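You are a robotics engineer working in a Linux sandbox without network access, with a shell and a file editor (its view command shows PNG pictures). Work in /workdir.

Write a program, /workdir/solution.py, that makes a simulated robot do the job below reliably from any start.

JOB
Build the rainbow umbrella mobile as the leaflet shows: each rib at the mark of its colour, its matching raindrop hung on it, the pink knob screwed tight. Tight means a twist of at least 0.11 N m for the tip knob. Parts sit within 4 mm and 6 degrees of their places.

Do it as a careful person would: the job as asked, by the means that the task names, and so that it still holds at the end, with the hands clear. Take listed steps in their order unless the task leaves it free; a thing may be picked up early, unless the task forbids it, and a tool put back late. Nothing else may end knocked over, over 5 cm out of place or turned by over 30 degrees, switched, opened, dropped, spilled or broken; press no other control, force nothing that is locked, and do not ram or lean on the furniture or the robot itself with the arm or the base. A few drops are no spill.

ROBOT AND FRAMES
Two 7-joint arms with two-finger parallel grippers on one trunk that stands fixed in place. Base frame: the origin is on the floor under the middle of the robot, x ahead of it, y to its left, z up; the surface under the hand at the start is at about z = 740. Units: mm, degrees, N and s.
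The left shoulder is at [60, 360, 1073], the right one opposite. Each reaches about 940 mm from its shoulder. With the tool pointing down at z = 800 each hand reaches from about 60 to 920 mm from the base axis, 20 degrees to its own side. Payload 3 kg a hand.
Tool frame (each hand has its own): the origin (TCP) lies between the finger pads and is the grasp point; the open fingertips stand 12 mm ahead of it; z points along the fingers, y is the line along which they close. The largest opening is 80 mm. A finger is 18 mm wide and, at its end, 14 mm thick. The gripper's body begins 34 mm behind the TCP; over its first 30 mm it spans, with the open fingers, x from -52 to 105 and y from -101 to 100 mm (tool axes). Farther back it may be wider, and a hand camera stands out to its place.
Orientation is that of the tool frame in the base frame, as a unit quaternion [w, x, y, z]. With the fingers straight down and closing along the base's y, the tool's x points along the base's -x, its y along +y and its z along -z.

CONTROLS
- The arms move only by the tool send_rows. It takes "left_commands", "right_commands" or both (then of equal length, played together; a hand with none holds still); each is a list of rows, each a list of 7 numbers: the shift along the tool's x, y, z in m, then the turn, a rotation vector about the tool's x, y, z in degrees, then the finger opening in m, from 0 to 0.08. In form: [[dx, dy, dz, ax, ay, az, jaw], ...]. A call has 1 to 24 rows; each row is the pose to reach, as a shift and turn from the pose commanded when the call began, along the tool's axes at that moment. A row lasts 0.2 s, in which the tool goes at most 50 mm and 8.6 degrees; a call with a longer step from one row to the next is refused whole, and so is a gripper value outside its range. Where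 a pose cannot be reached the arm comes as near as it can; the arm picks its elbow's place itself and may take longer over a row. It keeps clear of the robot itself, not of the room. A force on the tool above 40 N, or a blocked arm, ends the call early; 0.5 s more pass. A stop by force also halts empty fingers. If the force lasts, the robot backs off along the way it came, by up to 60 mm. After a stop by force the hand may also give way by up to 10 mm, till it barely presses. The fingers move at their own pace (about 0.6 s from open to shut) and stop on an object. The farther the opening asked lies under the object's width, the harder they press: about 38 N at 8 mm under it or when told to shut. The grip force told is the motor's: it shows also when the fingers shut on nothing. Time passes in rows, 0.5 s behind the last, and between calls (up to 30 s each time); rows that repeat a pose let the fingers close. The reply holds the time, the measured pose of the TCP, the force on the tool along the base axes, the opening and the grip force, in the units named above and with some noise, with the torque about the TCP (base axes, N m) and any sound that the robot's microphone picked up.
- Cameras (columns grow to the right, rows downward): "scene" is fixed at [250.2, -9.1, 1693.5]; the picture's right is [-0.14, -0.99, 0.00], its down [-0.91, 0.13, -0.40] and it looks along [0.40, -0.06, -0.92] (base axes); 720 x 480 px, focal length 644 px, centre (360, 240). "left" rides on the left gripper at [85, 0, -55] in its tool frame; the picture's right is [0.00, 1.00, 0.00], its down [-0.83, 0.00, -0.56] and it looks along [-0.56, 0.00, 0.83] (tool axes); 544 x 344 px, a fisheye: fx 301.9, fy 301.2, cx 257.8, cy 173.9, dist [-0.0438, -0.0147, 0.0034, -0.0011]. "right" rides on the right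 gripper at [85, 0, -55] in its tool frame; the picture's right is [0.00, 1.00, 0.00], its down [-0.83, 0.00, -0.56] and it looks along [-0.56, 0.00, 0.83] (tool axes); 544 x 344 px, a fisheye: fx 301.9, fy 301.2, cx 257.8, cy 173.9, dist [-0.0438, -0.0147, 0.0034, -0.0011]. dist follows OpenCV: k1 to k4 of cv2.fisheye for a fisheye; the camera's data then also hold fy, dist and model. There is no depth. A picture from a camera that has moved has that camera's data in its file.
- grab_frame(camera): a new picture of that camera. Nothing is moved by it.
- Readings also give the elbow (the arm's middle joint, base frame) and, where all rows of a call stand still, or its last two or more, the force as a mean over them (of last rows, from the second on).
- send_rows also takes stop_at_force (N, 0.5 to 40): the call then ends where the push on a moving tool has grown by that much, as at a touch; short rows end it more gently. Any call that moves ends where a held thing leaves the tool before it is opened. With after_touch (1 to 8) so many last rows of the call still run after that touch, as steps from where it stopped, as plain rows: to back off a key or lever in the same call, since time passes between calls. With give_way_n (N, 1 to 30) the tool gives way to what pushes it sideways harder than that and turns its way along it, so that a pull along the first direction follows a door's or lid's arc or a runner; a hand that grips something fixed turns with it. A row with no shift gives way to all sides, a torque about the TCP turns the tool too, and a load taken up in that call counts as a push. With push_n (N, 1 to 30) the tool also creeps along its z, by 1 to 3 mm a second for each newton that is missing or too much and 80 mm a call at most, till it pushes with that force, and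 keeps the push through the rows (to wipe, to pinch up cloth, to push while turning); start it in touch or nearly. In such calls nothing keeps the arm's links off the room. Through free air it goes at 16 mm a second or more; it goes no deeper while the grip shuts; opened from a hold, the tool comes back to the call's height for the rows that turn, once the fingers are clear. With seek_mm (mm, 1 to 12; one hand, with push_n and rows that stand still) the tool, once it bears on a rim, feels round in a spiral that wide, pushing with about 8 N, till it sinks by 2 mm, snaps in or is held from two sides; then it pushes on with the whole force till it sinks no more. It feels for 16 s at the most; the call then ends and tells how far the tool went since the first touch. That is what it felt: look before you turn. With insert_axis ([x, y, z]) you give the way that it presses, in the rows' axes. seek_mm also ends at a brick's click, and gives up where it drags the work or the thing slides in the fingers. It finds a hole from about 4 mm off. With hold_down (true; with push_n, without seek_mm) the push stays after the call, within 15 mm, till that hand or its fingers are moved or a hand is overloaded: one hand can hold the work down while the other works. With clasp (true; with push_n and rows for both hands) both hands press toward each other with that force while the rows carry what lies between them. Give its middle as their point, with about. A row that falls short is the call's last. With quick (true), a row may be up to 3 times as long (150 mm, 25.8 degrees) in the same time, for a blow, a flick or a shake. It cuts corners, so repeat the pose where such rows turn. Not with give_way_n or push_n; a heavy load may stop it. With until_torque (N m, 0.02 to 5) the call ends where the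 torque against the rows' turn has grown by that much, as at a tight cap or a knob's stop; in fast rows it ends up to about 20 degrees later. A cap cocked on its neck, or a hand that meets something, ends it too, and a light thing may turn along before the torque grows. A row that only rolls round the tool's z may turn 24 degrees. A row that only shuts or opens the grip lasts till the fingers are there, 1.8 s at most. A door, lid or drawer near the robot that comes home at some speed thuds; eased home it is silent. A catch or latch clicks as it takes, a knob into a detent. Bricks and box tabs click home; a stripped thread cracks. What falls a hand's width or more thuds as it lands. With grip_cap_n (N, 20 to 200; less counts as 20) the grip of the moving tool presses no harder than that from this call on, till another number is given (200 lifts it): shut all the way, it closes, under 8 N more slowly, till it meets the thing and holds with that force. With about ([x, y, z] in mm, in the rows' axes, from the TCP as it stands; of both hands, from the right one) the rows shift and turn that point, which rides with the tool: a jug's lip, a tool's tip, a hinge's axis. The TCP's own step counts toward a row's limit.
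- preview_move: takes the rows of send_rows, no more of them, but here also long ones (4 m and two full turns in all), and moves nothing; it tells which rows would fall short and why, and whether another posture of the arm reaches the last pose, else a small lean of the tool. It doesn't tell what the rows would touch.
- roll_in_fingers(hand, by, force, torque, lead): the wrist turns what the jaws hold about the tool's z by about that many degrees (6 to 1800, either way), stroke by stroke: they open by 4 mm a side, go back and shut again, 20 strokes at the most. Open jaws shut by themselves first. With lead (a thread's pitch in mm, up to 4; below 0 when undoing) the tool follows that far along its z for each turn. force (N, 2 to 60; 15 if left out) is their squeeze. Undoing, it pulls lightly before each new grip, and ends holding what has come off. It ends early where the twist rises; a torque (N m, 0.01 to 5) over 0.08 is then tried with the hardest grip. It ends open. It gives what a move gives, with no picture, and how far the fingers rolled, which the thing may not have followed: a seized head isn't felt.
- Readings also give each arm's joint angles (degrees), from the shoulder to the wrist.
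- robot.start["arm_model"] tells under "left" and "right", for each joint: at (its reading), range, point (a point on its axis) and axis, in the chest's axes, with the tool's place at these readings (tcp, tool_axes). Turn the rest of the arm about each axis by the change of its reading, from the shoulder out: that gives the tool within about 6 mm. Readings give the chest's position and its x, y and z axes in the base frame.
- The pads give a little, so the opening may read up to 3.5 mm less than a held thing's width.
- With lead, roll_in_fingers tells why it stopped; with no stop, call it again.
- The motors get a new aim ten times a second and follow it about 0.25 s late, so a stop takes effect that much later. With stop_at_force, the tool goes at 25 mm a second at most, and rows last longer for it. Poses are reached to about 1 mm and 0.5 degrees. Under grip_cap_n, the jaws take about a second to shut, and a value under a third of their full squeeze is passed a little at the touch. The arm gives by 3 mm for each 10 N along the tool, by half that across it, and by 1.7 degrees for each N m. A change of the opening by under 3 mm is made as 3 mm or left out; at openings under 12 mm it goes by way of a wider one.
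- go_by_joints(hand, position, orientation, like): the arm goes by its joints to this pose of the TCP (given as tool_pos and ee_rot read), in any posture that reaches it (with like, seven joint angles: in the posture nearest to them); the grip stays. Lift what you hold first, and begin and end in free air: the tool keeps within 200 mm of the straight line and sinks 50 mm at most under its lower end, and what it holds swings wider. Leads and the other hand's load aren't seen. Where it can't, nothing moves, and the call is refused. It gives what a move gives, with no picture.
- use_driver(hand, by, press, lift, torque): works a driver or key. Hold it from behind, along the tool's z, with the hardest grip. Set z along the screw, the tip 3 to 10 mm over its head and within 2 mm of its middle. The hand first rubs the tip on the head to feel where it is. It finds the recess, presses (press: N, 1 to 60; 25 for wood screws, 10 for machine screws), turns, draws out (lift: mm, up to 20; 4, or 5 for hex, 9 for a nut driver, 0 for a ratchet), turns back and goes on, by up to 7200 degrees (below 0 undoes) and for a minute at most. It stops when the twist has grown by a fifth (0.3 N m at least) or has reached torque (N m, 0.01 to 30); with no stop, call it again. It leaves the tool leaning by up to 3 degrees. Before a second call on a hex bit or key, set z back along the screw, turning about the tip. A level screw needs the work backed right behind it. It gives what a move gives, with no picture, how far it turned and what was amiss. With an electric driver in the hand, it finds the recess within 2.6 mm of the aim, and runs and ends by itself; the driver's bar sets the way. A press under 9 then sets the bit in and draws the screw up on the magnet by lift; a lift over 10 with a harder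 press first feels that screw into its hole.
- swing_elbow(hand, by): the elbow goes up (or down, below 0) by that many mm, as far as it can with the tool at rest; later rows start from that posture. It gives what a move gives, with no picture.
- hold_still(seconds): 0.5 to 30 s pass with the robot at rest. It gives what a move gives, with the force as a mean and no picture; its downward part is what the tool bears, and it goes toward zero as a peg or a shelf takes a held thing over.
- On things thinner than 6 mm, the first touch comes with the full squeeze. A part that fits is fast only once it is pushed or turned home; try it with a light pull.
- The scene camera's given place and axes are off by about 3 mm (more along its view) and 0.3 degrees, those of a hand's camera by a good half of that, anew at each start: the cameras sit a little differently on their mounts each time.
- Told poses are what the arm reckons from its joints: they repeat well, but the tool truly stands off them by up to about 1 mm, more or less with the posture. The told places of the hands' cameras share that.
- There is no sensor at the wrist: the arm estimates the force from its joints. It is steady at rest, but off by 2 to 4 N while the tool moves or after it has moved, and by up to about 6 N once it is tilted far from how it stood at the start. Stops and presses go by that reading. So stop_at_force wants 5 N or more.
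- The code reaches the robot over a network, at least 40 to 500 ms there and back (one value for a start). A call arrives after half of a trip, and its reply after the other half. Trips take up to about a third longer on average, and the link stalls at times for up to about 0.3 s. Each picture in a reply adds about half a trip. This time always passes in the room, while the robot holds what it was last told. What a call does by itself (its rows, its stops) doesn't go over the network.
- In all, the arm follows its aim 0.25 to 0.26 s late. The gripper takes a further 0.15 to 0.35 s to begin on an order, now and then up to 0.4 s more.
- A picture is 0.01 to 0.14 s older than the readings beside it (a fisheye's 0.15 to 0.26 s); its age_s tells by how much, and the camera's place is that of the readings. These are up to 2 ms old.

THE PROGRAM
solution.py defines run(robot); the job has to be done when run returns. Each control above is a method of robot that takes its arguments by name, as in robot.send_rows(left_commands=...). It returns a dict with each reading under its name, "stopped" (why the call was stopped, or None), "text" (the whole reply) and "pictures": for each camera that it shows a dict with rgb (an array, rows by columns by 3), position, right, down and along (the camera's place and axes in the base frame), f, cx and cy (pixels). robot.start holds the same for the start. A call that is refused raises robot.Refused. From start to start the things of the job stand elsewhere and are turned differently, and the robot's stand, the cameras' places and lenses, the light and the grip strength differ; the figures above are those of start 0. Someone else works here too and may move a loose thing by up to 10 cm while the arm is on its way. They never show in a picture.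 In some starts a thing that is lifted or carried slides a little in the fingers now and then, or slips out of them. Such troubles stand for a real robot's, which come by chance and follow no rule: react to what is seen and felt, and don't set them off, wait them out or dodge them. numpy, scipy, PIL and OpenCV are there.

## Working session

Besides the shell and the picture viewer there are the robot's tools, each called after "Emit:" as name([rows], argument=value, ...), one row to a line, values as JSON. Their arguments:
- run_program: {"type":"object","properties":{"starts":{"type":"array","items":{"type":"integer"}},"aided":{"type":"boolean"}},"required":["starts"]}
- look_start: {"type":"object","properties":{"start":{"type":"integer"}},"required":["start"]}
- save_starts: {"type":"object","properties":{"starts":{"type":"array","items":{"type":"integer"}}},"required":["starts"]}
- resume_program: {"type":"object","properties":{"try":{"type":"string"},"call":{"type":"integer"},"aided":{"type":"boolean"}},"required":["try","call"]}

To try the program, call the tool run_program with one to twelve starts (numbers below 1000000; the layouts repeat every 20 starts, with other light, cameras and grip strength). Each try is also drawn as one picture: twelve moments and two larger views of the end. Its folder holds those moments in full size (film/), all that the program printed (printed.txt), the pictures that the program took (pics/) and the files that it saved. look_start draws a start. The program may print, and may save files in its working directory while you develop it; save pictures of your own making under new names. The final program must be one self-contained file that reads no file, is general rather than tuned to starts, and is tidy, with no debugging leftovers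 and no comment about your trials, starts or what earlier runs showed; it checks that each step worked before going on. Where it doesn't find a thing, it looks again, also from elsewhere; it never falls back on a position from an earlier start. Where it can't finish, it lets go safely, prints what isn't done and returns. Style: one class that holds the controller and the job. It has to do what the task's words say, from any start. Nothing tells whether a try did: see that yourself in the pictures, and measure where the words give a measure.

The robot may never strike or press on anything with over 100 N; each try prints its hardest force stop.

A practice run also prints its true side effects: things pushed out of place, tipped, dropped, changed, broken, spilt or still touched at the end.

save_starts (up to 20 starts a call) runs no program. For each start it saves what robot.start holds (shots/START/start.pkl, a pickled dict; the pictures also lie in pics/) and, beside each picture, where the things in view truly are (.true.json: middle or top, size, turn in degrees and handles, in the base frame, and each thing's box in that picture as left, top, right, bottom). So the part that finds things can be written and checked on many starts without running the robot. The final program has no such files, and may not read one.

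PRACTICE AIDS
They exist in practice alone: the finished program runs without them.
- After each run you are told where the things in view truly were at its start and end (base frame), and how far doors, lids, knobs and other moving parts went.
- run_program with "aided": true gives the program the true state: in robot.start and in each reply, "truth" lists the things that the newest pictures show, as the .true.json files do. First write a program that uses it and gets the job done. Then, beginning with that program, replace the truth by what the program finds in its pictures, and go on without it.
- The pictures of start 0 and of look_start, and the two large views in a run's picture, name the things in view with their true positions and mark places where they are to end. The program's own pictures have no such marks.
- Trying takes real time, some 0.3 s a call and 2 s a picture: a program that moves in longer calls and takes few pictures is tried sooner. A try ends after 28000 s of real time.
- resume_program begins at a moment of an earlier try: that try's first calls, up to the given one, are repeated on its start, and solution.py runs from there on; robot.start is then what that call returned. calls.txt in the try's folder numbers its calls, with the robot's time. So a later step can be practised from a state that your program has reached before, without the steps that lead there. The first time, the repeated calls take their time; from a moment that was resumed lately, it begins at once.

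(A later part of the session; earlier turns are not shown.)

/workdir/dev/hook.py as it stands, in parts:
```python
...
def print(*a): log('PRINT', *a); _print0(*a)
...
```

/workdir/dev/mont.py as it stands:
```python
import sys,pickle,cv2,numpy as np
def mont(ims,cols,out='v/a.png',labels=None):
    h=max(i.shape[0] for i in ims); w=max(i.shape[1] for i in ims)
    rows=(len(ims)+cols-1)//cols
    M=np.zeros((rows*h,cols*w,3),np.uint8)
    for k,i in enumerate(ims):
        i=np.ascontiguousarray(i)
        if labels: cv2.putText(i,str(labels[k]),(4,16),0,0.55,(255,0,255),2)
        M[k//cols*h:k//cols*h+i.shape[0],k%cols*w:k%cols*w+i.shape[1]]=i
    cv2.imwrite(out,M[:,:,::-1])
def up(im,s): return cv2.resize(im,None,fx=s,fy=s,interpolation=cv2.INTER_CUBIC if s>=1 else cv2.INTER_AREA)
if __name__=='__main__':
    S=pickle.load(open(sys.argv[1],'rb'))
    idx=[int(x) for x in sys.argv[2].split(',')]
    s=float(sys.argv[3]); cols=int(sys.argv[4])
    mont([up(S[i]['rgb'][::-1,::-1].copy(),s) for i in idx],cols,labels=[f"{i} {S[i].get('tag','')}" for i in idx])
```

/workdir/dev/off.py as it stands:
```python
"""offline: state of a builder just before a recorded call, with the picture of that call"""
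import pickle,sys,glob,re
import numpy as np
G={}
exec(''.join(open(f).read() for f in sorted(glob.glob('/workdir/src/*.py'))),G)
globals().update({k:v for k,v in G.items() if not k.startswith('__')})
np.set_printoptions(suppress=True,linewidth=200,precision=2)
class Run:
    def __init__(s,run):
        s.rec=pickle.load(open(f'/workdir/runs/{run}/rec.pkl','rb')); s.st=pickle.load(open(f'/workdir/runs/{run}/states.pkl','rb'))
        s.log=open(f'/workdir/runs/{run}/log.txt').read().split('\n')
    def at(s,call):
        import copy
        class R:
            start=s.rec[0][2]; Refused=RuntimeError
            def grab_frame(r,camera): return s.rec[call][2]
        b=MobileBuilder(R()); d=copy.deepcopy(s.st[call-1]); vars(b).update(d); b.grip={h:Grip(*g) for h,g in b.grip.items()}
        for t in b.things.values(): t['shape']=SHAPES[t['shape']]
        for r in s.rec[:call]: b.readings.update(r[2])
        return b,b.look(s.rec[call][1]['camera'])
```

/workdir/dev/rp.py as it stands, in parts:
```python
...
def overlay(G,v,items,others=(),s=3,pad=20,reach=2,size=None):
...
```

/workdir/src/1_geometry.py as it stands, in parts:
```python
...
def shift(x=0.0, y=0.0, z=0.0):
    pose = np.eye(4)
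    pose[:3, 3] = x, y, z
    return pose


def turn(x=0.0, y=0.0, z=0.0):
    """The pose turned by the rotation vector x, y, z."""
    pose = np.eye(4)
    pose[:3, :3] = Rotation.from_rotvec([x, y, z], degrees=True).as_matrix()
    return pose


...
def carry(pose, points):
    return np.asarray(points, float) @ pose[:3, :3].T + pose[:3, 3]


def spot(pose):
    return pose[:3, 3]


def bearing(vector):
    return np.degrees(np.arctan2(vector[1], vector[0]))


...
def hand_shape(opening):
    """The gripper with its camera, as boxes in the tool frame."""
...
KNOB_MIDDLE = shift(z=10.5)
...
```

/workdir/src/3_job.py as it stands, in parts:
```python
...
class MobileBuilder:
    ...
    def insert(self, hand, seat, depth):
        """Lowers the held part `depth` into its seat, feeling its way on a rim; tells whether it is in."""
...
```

```bash
cd /workdir && cat > dev/kn3.py <<'E'
import sys,time; sys.path.insert(0,'dev')
from off import *
from mont import *
import rp
run=sys.argv[1]; R=Run(run); ims=[]; lab=[]
for c in map(int,sys.argv[2].split(',')):
    b,v=R.at(c); p=R.st[c]['things']['knob']['pose']
    print(c,spot(p@KNOB_MIDDLE),'az %.0f th %.0f'%(bearing(p[:3,2]),np.degrees(np.arccos(min(1,p[2,2])))))
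    ims.append(rp.overlay(G,v,[{**b.things['knob'],'pose':p}],[t for n,t in b.things.items() if n!='knob'],s=3,pad=30,size=(400,400))); lab.append(c)
mont(ims,4,labels=lab)
E
grep -n "picture" runs/051_start709/log.txt | tr '\n' ' '; python3 dev/kn3.py 051_start709 38,65,72,89
```

```text
3:#2 picture right 5:#4 picture right 7:#6 picture right 9:#8 picture right 52:#10 picture right 62:#18 picture right 71:#24 picture left 74:#27 picture left 76:#29 picture left 78:#31 picture left 126:#38 picture right 148:#58 picture left 150:#60 picture left 152:#62 picture left 155:#65 picture left 203:#72 picture right 216:#82 picture left 218:#84 picture left 221:#87 picture left 223:#89 picture left 38 [565.93  42.95 751.59] az 79 th 121
65 [584.47 187.76 769.34] az 148 th 125
72 [583.54 187.04 769.7 ] az 148 th 125
89 [473.31 291.23 751.4 ] az 35 th 155
```

View /workdir/v/a.png

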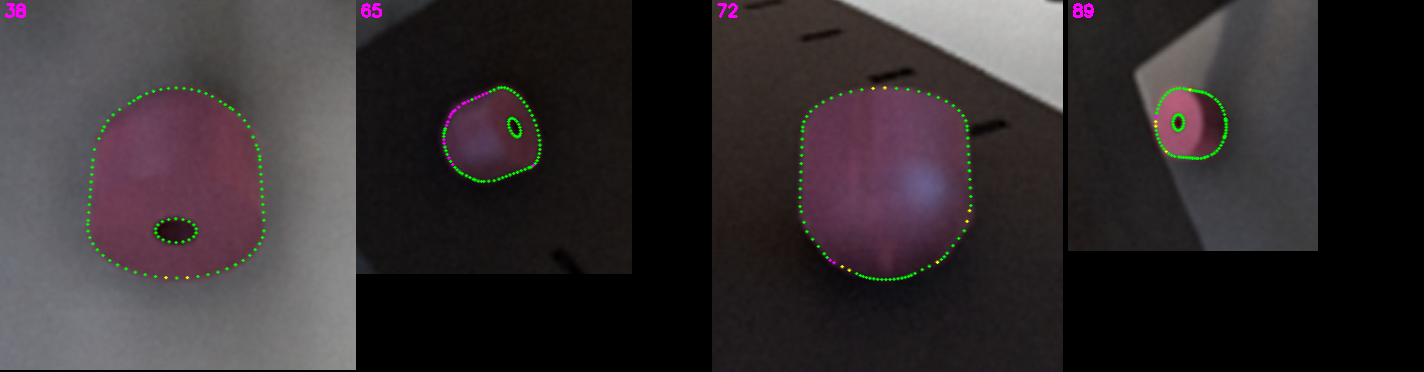

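```bash
cd /workdir && cat > dev/kn4.py <<'E'
import sys; sys.path.insert(0,'dev')
from off import *
def pts(op):
    P=[]
    for _,lo,hi,_ in hand_shape(op)['solids']:
        g=np.stack(np.meshgrid(*[np.linspace(a,b,max(2,int((b-a)/3))) for a,b in zip(lo,hi)]),-1).reshape(-1,3); P.append(g)
    return np.vstack(P)
for m in range(-80,61,10):
    knob=shift(z=5)@turn(y=m)@inv(KNOB_MIDDLE)   # in A's frame
    out=[]
    for op in (39,47):
      for ang in (90,270):
        B=knob@shift(z=16)@turn(z=ang)@turn(x=180)
        P=carry(B,pts(op)); r=[]
        for k,(_,lo,hi,_) in enumerate(hand_shape(25.1)['solids']):
            gap=np.maximum(lo-P,P-hi); r.append((norm(np.maximum(gap,0),axis=1)+np.minimum(gap.max(1),0)).min())
        out.append('fingers %.1f body %.1f'%(min(r[3:9]),min(r[:3]+r[9:])))
    print(m,out[0],'|',out[2])
E
python3 dev/kn4.py
```

```text
-80 fingers 8.7 body -3.8 | fingers 11.3 body -3.8
-70 fingers 7.5 body 4.7 | fingers 11.0 body 0.9
-60 fingers 7.0 body 6.1 | fingers 10.6 body 2.6
-50 fingers 6.6 body 8.5 | fingers 10.2 body 5.4
-40 fingers 6.6 body 11.8 | fingers 10.3 body 9.2
-30 fingers 7.1 body 15.9 | fingers 10.8 body 14.1
-20 fingers 7.8 body 20.9 | fingers 11.6 body 20.4
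-10 fingers 9.0 body 26.7 | fingers 12.8 body 26.7
0 fingers 10.5 body 32.0 | fingers 14.3 body 32.0
10 fingers 9.0 body 26.7 | fingers 12.8 body 26.7
20 fingers 7.8 body 20.9 | fingers 11.6 body 20.4
30 fingers 7.1 body 15.9 | fingers 10.8 body 14.1
40 fingers 6.6 body 7.7 | fingers 10.3 body 7.7
50 fingers 6.6 body -9.7 | fingers 10.2 body -9.7
60 fingers 7.0 body -17.4 | fingers 10.6 body -17.4
```

```bash
cd /workdir; ls; wc -l src/*.py; cat dev/mk.sh; cat src/1_geometry.py
```

```text
dev
pics
runs
shots
solution.py
src
start0
v
  265 src/1_geometry.py
  344 src/2_vision.py
 1162 src/3_job.py
 1771 total
#!/bin/bash
# mk.sh [experiment files]: dev build
cd /workdir; cat src/*.py dev/hook.py "$@" > solution.py; python3 -c "import ast;ast.parse(open('solution.py').read())"
"""Builds the rainbow umbrella mobile: ribs, crown ring, knob, raindrops.

Everything is found with the two hand cameras. Outline models of the parts are fitted to the
edges in the pictures, first coarsely from above and then from close by before each grip and
each placing. Poses are 4 x 4 matrices; units are mm, degrees, N and s.
"""
from collections import Counter, namedtuple
from itertools import product

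import cv2
import numpy as np
from numpy.linalg import inv, norm
from scipy.optimize import linear_sum_assignment
from scipy.spatial import KDTree
from scipy.spatial.transform import Rotation


# ------------------------------------------------------------------ poses

def shift(x=0.0, y=0.0, z=0.0):
    pose = np.eye(4)
    pose[:3, 3] = x, y, z
    return pose


def turn(x=0.0, y=0.0, z=0.0):
    """The pose turned by the rotation vector x, y, z."""
    pose = np.eye(4)
    pose[:3, :3] = Rotation.from_rotvec([x, y, z], degrees=True).as_matrix()
    return pose


def twist(step):
    return shift(*step[:3]) @ turn(*step[3:])


def untwist(pose):
    return np.r_[pose[:3, 3], Rotation.from_matrix(pose[:3, :3]).as_rotvec(degrees=True)]


def carry(pose, points):
    return np.asarray(points, float) @ pose[:3, :3].T + pose[:3, 3]


def spot(pose):
    return pose[:3, 3]


def bearing(vector):
    return np.degrees(np.arctan2(vector[1], vector[0]))


def wrap(angle, middle=0.0):
    return (angle - middle + 180.0) % 360.0 - 180.0 + middle


def lean(pose):
    """The angle between a pose's z and the vertical."""
    return np.degrees(np.arccos(np.clip(abs(pose[2, 2]), 0.0, 1.0)))


def unit(vectors):
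    return vectors / np.maximum(norm(vectors, axis=-1, keepdims=True), 1e-9)


def least_turn(a, b):
    """The rotation vector that takes one direction to another."""
    axis = np.cross(a, b)
    return unit(axis) * np.degrees(np.arctan2(norm(axis), np.dot(a, b)))


def turned(pose, rotation, about):
    """The pose turned by a rotation vector about a point."""
    return shift(*about) @ turn(*rotation) @ shift(*-about) @ pose


def arc(x, z, radius, first, last, count):
    angles = np.radians(np.linspace(first, last, count))
    return [(x + radius * np.cos(a), z + radius * np.sin(a)) for a in angles]


DOWN = turn(y=180.0)        # fingers down, hand camera toward the robot


# ------------------------------------------------------------------ shapes
# A shape has edge samples (point, tangent, the normals of the two faces that meet there and
# the outward direction), solids that hide what lies behind them, and points on its skin.

def shape(edges=(), solids=(), skin=()):
    return {"edges": np.array(edges, float).reshape(-1, 5, 3), "solids": list(solids),
            "skin": np.array(skin, float).reshape(-1, 3)}


def box(low, high):
    """A solid: its pose, its corners and no outline."""
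    return np.eye(4), np.minimum(low, high), np.maximum(low, high), None


def prism(loops, half, pose=np.eye(4)):
    """A solid with an outline in x and z (four cells a mm) that reaches `half` along y."""
    low, high = np.min(loops[0], 0), np.max(loops[0], 0)
    cells = np.zeros(np.ceil((high - low)[::-1] * 4 + 1).astype(int), np.uint8)
    cv2.fillPoly(cells, [np.int32(np.round((np.array(p) - low) * 4)) for p in loops], 1)
    return pose, np.array([low[0], -half, low[1]]), np.array([high[0], half, high[1]]), cells


def cylinder(radius, bottom, top):
    return prism([arc(0, 0, radius, 0, 360, 33)], (top - bottom) / 2,
                 shift(z=(top + bottom) / 2) @ turn(x=90))


def along(a, b, step):
    """Points on a line, each in the middle of a piece about `step` long."""
    a, b = np.array(a, float), np.array(b, float)
    count = max(1, round(norm(b - a) / step))
    return [a + (b - a) * (k + 0.5) / count for k in range(count)]


def marking(a, b, outward, facing, step=1.5):
    """Edge samples of a line that shows wherever it isn't hidden."""
    tangent, facing = unit(np.subtract(b, a)), np.array(facing, float)
    return [(p, tangent, facing, -facing, outward) for p in along(a, b, step)]


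def plate(loops, half=2.0):
    """A flat part: an outline (counterclockwise) with holes (clockwise) in x and z."""
    edges, y = [], np.array([0.0, 1.0, 0.0])
    for loop in loops:
        corners = np.array([(x, 0.0, z) for x, z in loop])
        tangents = unit(np.roll(corners, -1, 0) - corners)
        walls = np.cross(y, tangents)
        for k, (a, b) in enumerate(zip(corners, np.roll(corners, -1, 0))):
            for p in along(a, b, 2.0):
                edges += [(p + side * half * y, tangents[k], walls[k], side * y, walls[k] + side * y)
                          for side in (-1, 1)]
            if walls[k] @ tangents[k - 1] > 0.05:
                edges += [(a + part * half * y, y, walls[k - 1], walls[k], walls[k - 1] + walls[k])
                          for part in (-0.45, -0.15, 0.15, 0.45)]
    skin = np.array([edge[0] for edge in edges])[::3]
    return shape(edges, [prism(loops, half)], skin)


def lathe(profile, solids, facets=48):
    """A round part: a profile (radius, height), counterclockwise, turned about z."""
    edges, corners = [], np.array([(r, 0.0, z) for r, z in profile])
    tangents = unit(np.diff(corners, axis=0))
    walls = np.cross([0.0, 1.0, 0.0], tangents)
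    before, after = turn(z=-180 / facets), turn(z=180 / facets)
    for k, wall in enumerate(walls):
        edges += [(p, tangents[k], carry(before, wall), carry(after, wall), wall)
                  for p in along(corners[k], corners[k + 1], 1.5)]
        if k:
            edges.append((corners[k], (0, 1, 0), walls[k - 1], wall, walls[k - 1] + wall))
    edges = np.concatenate([carry(turn(z=360 * k / facets), edges) for k in range(facets)])
    return shape(edges, solids, edges[::7, 0])


def hole_shape(radius, height, facing):
    """A hole along z, which shows as a darker spot."""
    rim = marking((radius, -0.5, height), (radius, 0.5, height), (1, 0, 0), (0, 0, facing))
    return shape([carry(turn(z=angle), rim) for angle in range(0, 360, 20)])


def ring_shape():
    """The crown ring, from the middle of its bottom."""
    ring = lathe([(0, 0), (RING_RADIUS, 0), (RING_RADIUS, RING_HEIGHT), (0, RING_HEIGHT)],
                 [cylinder(RING_RADIUS - 0.2, 0, RING_HEIGHT - 0.1)])
    return {**ring, "edges": np.concatenate([ring["edges"], RING_HOLE["edges"]])}


def knob_shape():
    """The knob, from the middle of its bottom."""
    knob = lathe([(0, 0), (12.9, 0), (12.9, 12.9), (12, 16.4), (9.1, 20.3), (4.8, 23), (0, 24)],
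                 [cylinder(12.7, 0.1, 13), cylinder(8, 13, 20)])
    hole = hole_shape(3.0, 0.0, -1)["edges"]
    return {**knob, "edges": np.concatenate([knob["edges"], hole]),
            "tones": np.repeat([PINK, DARK], [len(knob["edges"]), len(hole)])}


def hub_shape():
    """The stand, from the middle of its hub's top; x points at the red mark."""
    up, edges, tones = (0, 0, 1), [], []
    inner, outer, half = SLOT_RADIUS - 6.6, SLOT_RADIUS + 6.6, 2.75
    slot = marking((inner, -1.5, 0), (inner, 1.5, 0), (-1, 0, 0), up, 1.0)
    mark = []
    for side in (-1, 1):
        slot += marking((inner + 1, side * half, 0), (outer - 1, side * half, 0), (0, side, 0), up)
        mark += list(carry(turn(z=side * 21.75), marking((30, 0, 0), (36, 0, 0), (0, side, 0), up)))
    for angle in (-19, -16, -13, -10, 10, 13, 16, 19):
        mark += list(carry(turn(z=angle), marking((28.7, -1, 0), (28.7, 1, 0), (-1, 0, 0), up, 2)))
    for k in range(7):
        edges += list(carry(turn(z=k * SECTOR), slot + mark))
        tones += [DARK] * len(slot) + [k] * len(mark)
    drums = [(65, -88, -80), (65, -80, -74), (38, -16, -0.5), (7, 0, POST_TOP), (2.5, POST_TOP, STUD_TOP)]
    skin = [(x, y, top) for radius, _, top in drums for x, y in arc(0, 0, radius, 0, 352.5, 48)]
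    return {**shape(edges, [cylinder(*drum) for drum in drums[2:]], skin), "tones": np.array(tones)}


def pads_shape(opening):
    """The black finger pads in the tool frame."""
    edges, front = [], (1, 0, 0)
    for side in (-1, 1):
        def y(depth):
            return side * (opening / 2 + depth)
        edges += marking((8.8, y(9.4), -3), (8.8, y(9.4), 9), (0, side, 0), front, 0.8)
        edges += marking((8.8, y(2), 10.45), (8.8, y(8), 10.45), (0, 0, 1), front, 0.8)
        edges += marking((-7, y(8.3), -4.3), (7, y(8.3), -4.3), (0, side, 0), (0, 0, -1), 1.2)
        edges += marking((-8.8, y(2), -4.3), (-8.8, y(7), -4.3), (-1, 0, 0), (0, 0, -1), 0.8)
    return shape(edges)


def hand_shape(opening):
    """The gripper with its camera, as boxes in the tool frame."""
    solids = [box((-27, -102, -130), (27, 102, -34)), box((-53, -22, -130), (0, 22, -42)),
              box((-56, -56, -260), (56, 56, -105))]
    for side in (-1, 1):
        gap = side * opening / 2
        solids += [box((-9.5, gap, -5), (9.5, gap + side * 14.5, 12.5)),
                   box((-10, gap + side * 7, -12), (10, gap + side * 20, -3)),
                   box((-11.5, gap + side * 10, -36), (11.5, gap + side * 26, -12))]
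    return shape(solids=solids + [box((30, -19, -110), (106, 19, -38))])


def rack_shape(length, width):
    x, y = np.meshgrid(np.linspace(-length / 2, length / 2, 25), np.linspace(-width / 2, width / 2, 13))
    return shape(solids=[box((-length / 2, -width / 2, -RACK_HEIGHT), (length / 2, width / 2, 0))],
                 skin=np.stack([x, y, 0 * x], -1))


COLOURS = ("red", "orange", "yellow", "green", "teal", "blue", "purple")   # round the hub
HUES = np.array([1.0, 25.0, 48.0, 117.0, 178.0, 222.0, 268.0, 338.0])      # these and pink
PINK, DARK = 7, 8

TABLE = 740.0
RACK_HEIGHT = 17.0
HUB_TOP = TABLE + 88.0
POST_TOP, RING_SEAT, KNOB_SEAT, STUD_TOP = 57.0, 58.0, 70.0, 79.0      # over the hub
SLOT_RADIUS = 21.0
SECTOR = 360.0 / 7
TAB_DEPTH = 14.0
RING_RADIUS, RING_HEIGHT = 18.5, 12.0
KNOB_MIDDLE = shift(z=10.5)

# A rib: from the middle of its tab's root, x toward the hook. A raindrop: from its hole.
RIB_OUTLINE = [(-12, 0), (-6, 0), (-6, -12.6), (-4.6, -TAB_DEPTH), (4.6, -TAB_DEPTH), (6, -12.6), (6, 0),
               (15.4, 0), (18.5, 3.7), (23.2, 6.7), (30, 8.1), (37.3, 7.2), (43, 4.3), (46.4, 0), (49.3, 0),
               (52, 3.4), (57.4, 5.1), (63, 3.9), (66.8, 0), (91.9, 0), (93, 3), (89, 8.4), (86.4, 8.5),
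               (85.4, 5), (75.8, 5), (73.4, 13), (70.2, 19.7), (65.2, 26.6), (60.1, 32), (49.9, 39.9),
               (39.6, 45.6), (29.4, 49.9), (19.2, 53), (9, 55.4), (-1.3, 57.1), (-12, 58)]
DROP_OUTLINE = arc(0, -27, 18, 166, 374, 19) + arc(0, 35.5, 2.7, 14, 166, 4)
RING_HOLE = hole_shape(3.25, RING_HEIGHT, 1)
SHAPES = {
    "rib": plate([RIB_OUTLINE]),
    "raindrop": plate([DROP_OUTLINE, arc(0, 0, 7.3, 360, 20, 18)]),
    "ring": ring_shape(),
    "knob": knob_shape(),
    "stand": hub_shape(),
    "rib rack": rack_shape(234, 124),
    "raindrop rack": rack_shape(213, 114),
}
# Where the parts stand in their racks, from the middle of the rack's top.
RACK_PLACES = {
    "rib": [shift(35 * k, -42.5, 0) @ turn(z=90) for k in range(-3, 4)],
    "raindrop": [shift(32 * k, 32 if k % 2 else -32, 30) @ turn(z=-90) for k in range(-3, 4)],
}
```

```bash
cd /workdir; cat src/2_vision.py
```

```text
# ------------------------------------------------------------------ pictures
# A view is a white-balanced picture with its lens and the poses of its camera and its hand.
# A thing is a dict with a shape, a pose and a tone (a colour's index, PINK or DARK).

CAMERA = shift(85.0, 0.0, -54.65) @ turn(y=-34.25) @ turn(z=90.0)      # in the tool frame


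def thing(form, pose, tone=None):
    return {"shape": form, "pose": pose, "tone": tone}


def project(view, points):
    """Pixel places of points in a fisheye picture."""
    x, y, z = np.moveaxis(carry(inv(view["pose"]), points), -1, 0)
    radius = np.maximum(np.hypot(x, y), 1e-9)
    angle = np.minimum(np.arctan2(radius, z), 1.3)
    scale = angle * np.polyval([*view["dist"][::-1], 1.0], angle ** 2) / radius
    return np.stack([x * scale, y * scale], -1) * view["focal"] + view["centre"]


def in_picture(view, pixels, border=4):
    size = np.array(view["rgb"].shape[1::-1])
    return ((pixels > border) & (pixels < size - 1 - border)).all(-1) \
        & (norm(pixels - view["centre"], axis=-1) < 292)


def sample(image, pixels, how=cv2.INTER_LINEAR):
    return cv2.remap(image, pixels.astype(np.float32), None, how, borderMode=cv2.BORDER_REPLICATE)


def hidden(points, eye, things):
    """Which points lie behind the solids of these things, seen from `eye`."""
    behind = np.zeros(len(points), bool)
    for item in things:
        for pose, low, high, cells in item["shape"]["solids"]:
            back = inv(item["pose"] @ pose)
            start, end = carry(back, points), carry(back, eye)
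            if np.all((end > low) & (end < high)):
                continue
            ray = end - start + 1e-9
            a, b = (low - start) / ray, (high - start) / ray
            enter = np.maximum(np.minimum(a, b).max(1), 0.0)
            leave = np.minimum(np.maximum(a, b).min(1), 1.0)
            hit = np.flatnonzero((enter < leave) & ~behind)
            if cells is not None and len(hit):
                parts = np.linspace(enter[hit], leave[hit], 14, axis=1)[..., None]
                inside = start[hit, None] + parts * ray[hit, None]
                index = np.round((inside - low) * 4).astype(int)
                hit = hit[cells[index[..., 2], index[..., 0]].any(1)]
            behind[hit] = True
    return behind


def hue_and_saturation(rgb):
    hsv = cv2.cvtColor(np.clip(rgb, 1.0, None).astype(np.float32), cv2.COLOR_RGB2HSV)
    return hsv[..., 0], hsv[..., 1]


def likeness(rgb, tone):
    """From 0 to 1: how well colours match the hue of a tone."""
    hue, saturation = hue_and_saturation(rgb)
    width = np.array([16.0, 11.0, 13.0, 35.0, 25.0, 22.0, 28.0, 22.0])[tone]
    return np.exp(-(wrap(hue - HUES[tone]) / width) ** 2) * np.clip((saturation - 0.12) / 0.25, 0, 1)


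def white_balance(rgb):
    """The colour of the bright, nearly grey and unclipped part of a picture."""
    pixels = cv2.GaussianBlur(rgb.astype(np.float32), (0, 0), 1.0).reshape(-1, 3)
    pixels = pixels[(pixels.max(1) < 250) & (pixels.min(1) > 0.65 * pixels.max(1))]
    pixels = pixels[pixels.min(1) >= np.percentile(pixels.min(1), 60)]
    return np.median(pixels / pixels.mean(1, keepdims=True), 0)


# ------------------------------------------------------------------ fitting outlines

def match_edges(view, item, reach, others):
    """Looks for a thing's outline within `reach` pixels of where its pose puts it.

    Gives the outline's visible points, the pixels by which each moves across the edge for a mm,
    the distance to the edge found and that edge's weight (0 where there is none).
    """
    form, pose, eye = item["shape"], item["pose"], spot(view["pose"])
    edges = form["edges"] @ pose[:3, :3].T
    edges[:, 0] += spot(pose)
    sight = eye - edges[:, 0]
    keep = (edges[:, 2] * sight).sum(1) * (edges[:, 3] * sight).sum(1) < 0
    keep &= in_picture(view, project(view, edges[:, 0]))
    keep[keep] = ~hidden(edges[keep, 0] + 0.35 * unit(edges[keep, 4]), eye, [item, *others])
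    points, tones = edges[keep, 0], np.broadcast_to(form.get("tones", item["tone"]), len(keep))[keep]
    if not len(points):
        return points, points, np.zeros(0), np.zeros(0)
    pixels = project(view, points)
    slope = np.stack([project(view, points + 0.1 * axis) - pixels for axis in np.eye(3)], 2) * 10
    ahead = unit(np.einsum("nij,nj->ni", slope, edges[keep, 1]))
    across = ahead[:, ::-1] * [1, -1]
    across *= np.sign(np.einsum("ni,nij,nj->n", across, slope, edges[keep, 4]))[:, None]

    steps = np.arange(-reach - 2.0, reach + 2.01, 0.5)
    line = pixels[:, None] + steps[:, None] * across[:, None]
    profile = np.mean([sample(view["rgb"], line + k * ahead[:, None], cv2.INTER_CUBIC)
                       for k in (-0.8, 0.0, 0.8)], 0)
    strength = norm(profile[:, 4:-1] - profile[:, 1:-4], axis=2)
    strength = (strength[:, 1:] + strength[:, :-1]) / 2
    inner, outer = profile[:, :-6], profile[:, 6:]
    dark, tint = (tones == DARK)[:, None], np.minimum(tones, PINK)[:, None]
    darker = (outer.sum(2) - inner.sum(2)) / np.maximum(outer.sum(2), 30.0)
    fitting = np.where(dark, np.clip(2.5 * darker, 0, 1),
                       np.clip(likeness(inner, tint) - 0.8 * likeness(outer, tint), 0, 1))[:, 1:-1]
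    before, here, after = strength[:, :-2], strength[:, 1:-1], strength[:, 2:]
    steps = steps[4:-4]
    score = np.sqrt(here) * fitting * ((here >= before) & (here > after) & (here > 7) & (fitting > 0.15))
    best = (score * (1 - 0.5 * (steps / reach) ** 2)).argmax(1)
    at = np.arange(len(best)), best
    bend = np.minimum(before[at] - 2 * here[at] + after[at], -1e-6)
    offset = steps[best] + np.clip(0.25 * (before[at] - after[at]) / bend, -0.25, 0.25)
    return points, np.einsum("ni,nij->nj", across, slope), offset, np.minimum(score[at] / 3.5, 1.0)


def fit(views, items, slack, others=(), reaches=(6, 4, 2.5, 2), frame=None):
    """Moves things as one body till their outlines lie on the edges in the views.

    `slack` tells how far off the six coordinates of `frame` (else of the first thing) may be.
    Gives the motion in the base frame, the share of the outline found and the points found.
    """
    frame = items[0]["pose"] if frame is None else frame
    stiffness = np.diag(1.0 / np.square(slack))
    step, motion, share, found = np.zeros(6), np.eye(4), 0.0, 0
    for reach in reaches:
        moved = [{**item, "pose": motion @ item["pose"]} for item in items]
        matches = [match_edges(view, item, reach,
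                               [*view["hands"], *others, *(m for m in moved if m is not item)])
                   for view in views for item in moved]
        points, slopes, offsets, weights = (np.concatenate(part) for part in zip(*matches))
        if np.count_nonzero(weights) < 8:
            return motion, 0.0, 0
        now = motion @ frame
        rows = np.hstack([slopes @ now[:3, :3],
                          np.radians(np.cross(points - spot(now), slopes) @ now[:3, :3])])
        change = np.zeros(6)
        for scale in np.geomspace(reach, max(0.5, reach / 4), 8):
            weight = weights / (1 + ((offsets - rows @ change) / scale) ** 2) ** 2
            change = np.linalg.solve(rows.T @ (rows * weight[:, None]) + stiffness,
                                     rows.T @ (weight * offsets) - stiffness @ step)
        step = untwist(twist(step) @ twist(change))
        motion = frame @ twist(step) @ inv(frame)
        found = np.count_nonzero((weights > 0) & (abs(offsets - rows @ change) < 1.0))
        share = found / len(points)
    return motion, share, found


def far_end_shift(view, item):
    """The shift that puts the far end of a held flat part where the hand's camera sees it, if it does."""
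    points, slopes, offsets, weights = match_edges(view, item, 9, [])
    across = abs(unit(slopes) @ view["tool"][:3, 1]) < 0.5
    rows = project(view, points)[:, 1]
    end = across & (rows < rows[across].min(initial=1000.0) + 1.5) & (weights > 0.2)
    if np.count_nonzero(end) < 3:
        return None
    return np.median(slopes[end] * (offsets[end] / norm(slopes[end], axis=1) ** 2)[:, None], 0)


# ------------------------------------------------------------------ searching the table

CELL = 2.0
GRID = np.stack(np.meshgrid(np.arange(280, 960, CELL), np.arange(-660, 420, CELL), indexing="ij"), -1)


def plan(view, height):
    """The picture laid out on a level plane, and where it shows that plane."""
    points = np.dstack([GRID, np.full(GRID.shape[:2], height)])
    pixels, sparse = project(view, points), points[2::4, 2::4]
    behind = hidden(sparse.reshape(-1, 3), spot(view["pose"]), view["hands"]).reshape(sparse.shape[:2])
    behind = cv2.resize(cv2.dilate(behind.astype(np.uint8), np.ones((3, 3))), GRID.shape[1::-1])
    return sample(view["rgb"], pixels), in_picture(view, pixels) & (behind == 0)


def paleness(views, height):
    """Near 0 where some view shows bare table, well below it on dark or coloured things."""
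    layers = []
    for view in views:
        rgb, seen = plan(view, height)
        level = np.log(np.maximum(rgb.min(2), 12.0))
        layers.append(np.where(seen, level - np.percentile(level[seen], 75), np.nan))
    return np.array(layers)


def stencil(mask):
    return (mask / mask.sum()).astype(np.float32)


def offsets_within(radius):
    return np.mgrid[-radius:radius + 1:CELL, -radius:radius + 1:CELL]


def smooth(image, kernel):
    return cv2.filter2D(image.astype(np.float32), -1, kernel.astype(np.float32))


def peaks(score, count, area=True, apart=30):
    """The cells with the highest scores, some way apart."""
    score, cells = np.where(area, score, -np.inf), []
    for _ in range(count):
        cells.append(np.unravel_index(score.argmax(), score.shape))
        score[norm(GRID - GRID[cells[-1]], axis=2) < apart] = -np.inf
    return cells


def rack_guesses(views, form):
    """Dark oblongs of a rack's size with pale table on all four sides."""
    pale = np.nan_to_num(np.fmax.reduce(paleness(views, TABLE + RACK_HEIGHT)), nan=-0.6)
    half, (x, y), scores = form["solids"][0][2], offsets_within(150), []
    yaws = np.arange(-18, 19, 3)
    for yaw in np.radians(yaws):
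        u, v = x * np.cos(yaw) + y * np.sin(yaw), y * np.cos(yaw) - x * np.sin(yaw)
        sides = []
        for a, b, length, width in ((u, v, half[0], half[1]), (v, u, half[1], half[0])):
            for sign in (-1, 1):
                band = (abs(b) < width) & (abs(sign * a - length) < 12)
                sides.append(smooth(pale, stencil(band & (sign * a > length))
                                    - stencil(band & (sign * a < length))))
        scores.append(np.mean(sides, 0) + np.min(sides, 0))
    return [shift(*GRID[cell], TABLE + RACK_HEIGHT) @ turn(z=yaws[np.argmax(scores, 0)[cell]])
            for cell in peaks(np.max(scores, 0), 3)]


def tone_maps(views, height):
    """For each tone, how well the views agree that there is something of it at this height."""
    total, count = 0.0, 0
    for view in views:
        rgb, seen = plan(view, height)
        total, count = total + seen * likeness(rgb, np.arange(8)[:, None, None]), count + seen
    return (total / np.maximum(count, min(2, len(views)))).astype(np.float32)


def pattern_guesses(probes, height, area):
    """Level poses that bring each probe (a map, x, y) onto a high value of its map."""
    best, yaws = np.full(GRID.shape[:2], -np.inf), np.zeros(GRID.shape[:2])
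    for yaw in range(0, 360, 5):
        score = sum(np.roll(layer, -np.int32(np.round(carry(turn(z=yaw), (x, y, 0))[:2] / CELL)), (0, 1))
                    for layer, x, y in probes)
        yaws[score > best] = yaw
        best = np.maximum(best, score)
    return [shift(*GRID[cell], height) @ turn(z=yaws[cell]) for cell in peaks(best, 4, area, 12)]


def stand_guesses(views, area, ribs):
    """Poses at which the hub's marks and the mounted ribs show their colours."""
    probes = []
    for height, radii in ((0, (100, 108)), (20, (50, 84)), (44, (20, 54))):
        maps = [cv2.GaussianBlur(layer, (0, 0), 1.0) for layer in tone_maps(views, HUB_TOP + height)]
        places = [(k, radius, 0) for k in ribs for radius in radii]
        places += [(k, 33, side) for k in range(7) for side in (-14, 14) if height == 0]
        probes += [(maps[k], *carry(turn(z=k * SECTOR + side), (radius, 0, 0))[:2])
                   for k, radius, side in places]
    return pattern_guesses(probes, HUB_TOP, area)


def ring_guesses(views, area):
    """Dark grey discs with pale table all round."""
    x, y = offsets_within(34)
    radius, angle = np.hypot(x, y), np.degrees(np.arctan2(y, x))
    pale = np.nan_to_num(np.fmax.reduce(paleness(views, TABLE + RING_HEIGHT / 2)), nan=-0.6)
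    round_it = [smooth(pale, stencil((abs(radius - 27) < 5) & (abs(wrap(angle - a)) < 30)))
                for a in range(0, 360, 60)]
    score = np.sort(round_it, 0)[1] - smooth(pale, stencil(abs(radius - 11) < 5))
    return [shift(*GRID[cell], TABLE) for cell in peaks(score, 8, area)]


def knob_guesses(views, area):
    """Pink blobs."""
    radius = np.hypot(*offsets_within(30))
    score = smooth(tone_maps(views, TABLE + 12)[PINK], stencil(radius < 11) - stencil(abs(radius - 25) < 4))
    return [shift(*GRID[cell], TABLE) for cell in peaks(score, 4, area)]


def toppled_guesses(guesses):
    """The knob at the same places, lying on its side or its head."""
    return [guess @ shift(z=13.0) @ turn(z=angle) @ turn(y=tilt) @ inv(KNOB_MIDDLE)
            for guess in guesses for angle in range(0, 360, 60) for tilt in (100, 150)]


def face_tones(views, item, others):
    """How well the visible face of a flat part matches each of the seven colours."""
    outline = item["shape"]["skin"] * [1, 0, 1]
    middle = outline.mean(0) + [0, 0, 12]
    points, votes = carry(item["pose"], middle + 0.75 * (outline - middle)), []
    for view in views:
        pixels = project(view, points)
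        seen = in_picture(view, pixels) & ~hidden(points, spot(view["pose"]), [*view["hands"], *others])
        if seen.any():
            votes.append(likeness(sample(view["rgb"], pixels[None, seen]), np.arange(7)[:, None]))
    return np.hstack(votes).mean(1) if votes else np.zeros(7)


def tumbled_guesses(views, item, twins, area):
    """Poses, turned any way, in which a flat part covers the patches of its colour that aren't its twins'."""
    patches = []
    for view in views:
        strong = np.clip((hue_and_saturation(view["rgb"])[1] - 0.3) / 0.2, 0, 1)
        patch = 1.6 * np.minimum(1.5 * strong * likeness(view["rgb"], item["tone"]), 1.0) - 0.6
        for twin in twins:
            pixels = project(view, carry(twin["pose"], twin["shape"]["skin"]))
            hull = cv2.convexHull(np.int32(pixels))
            cv2.polylines(cv2.fillConvexPoly(patch, hull, 0.0), [hull], True, 0.0, 7)
        patches.append({**view, "rgb": patch.astype(np.float32)})
    _, low, _, cells = item["shape"]["solids"][0]
    z, x = np.nonzero(cells[10::20, 10::20])
    face = np.stack([low[0] + 2.5 + 5 * x, 0 * x, low[2] + 2.5 + 5 * z], 1)
    face = face[::len(face) // 120 + 1]
    middle = face.mean(0)

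    def cover(turns, places, blur):
        points = np.einsum("nij,kj->nki", turns.as_matrix(), face - middle) + places[:, None]
        score = -0.05 * len(views) * np.maximum(TABLE - points[..., 2].min(1), 0.0)
        for view in patches:
            pixels = project(view, points)
            values = sample(cv2.GaussianBlur(view["rgb"], (0, 0), blur), pixels) * in_picture(view, pixels)
            score += values.mean(1) * (0.1 + abs((turns.apply([0, 1, 0]) * unit(spot(view["pose"]) - places)).sum(1)))
        return score

    heights = TABLE + np.array([2.0, 20.0, 45.0, 80.0])
    blobs = [sum(cv2.GaussianBlur(np.maximum(values, 0) * seen, (0, 0), 5.0)
                 for values, seen in (plan(view, height) for view in patches)) for height in heights]
    chance, guesses = np.random.default_rng(0), []
    for cell in peaks(np.max(blobs, 0), 2, area, 50):
        start = np.r_[GRID[cell], heights[np.argmax(blobs, 0)[cell]]]
        turns = Rotation.from_quat(chance.normal(size=(2400, 4)))
        places = start + chance.normal(size=(2400, 3)) * 9.0
        for size, groups in zip(np.geomspace(12.0, 1.0, 10), (60, 60, 40, 30, 20, 15, 10, 8, 6, 4)):
            score = cover(turns, places, 0.5 + size / 4)
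            kept = []
            for k in np.argsort(-score)[:600]:
                if len(kept) < groups and (not kept or (turns[kept] * turns[k].inv()).magnitude().min() > 0.4):
                    kept.append(k)
            parents = np.repeat(kept, 900 // len(kept))
            noise = chance.normal(size=(len(parents), 6)) * size * (np.diff(parents, prepend=-1) == 0)[:, None]
            winners = turns[kept], places[kept]
            turns = Rotation.from_rotvec(noise[:, :3], degrees=True) * turns[parents]
            places = places[parents] + 0.5 * noise[:, 3:]
        guesses += [shift(*place) @ turn(*rotation.as_rotvec(degrees=True)) @ shift(*-middle)
                    for rotation, place in zip(*winners)]
    return guesses
```

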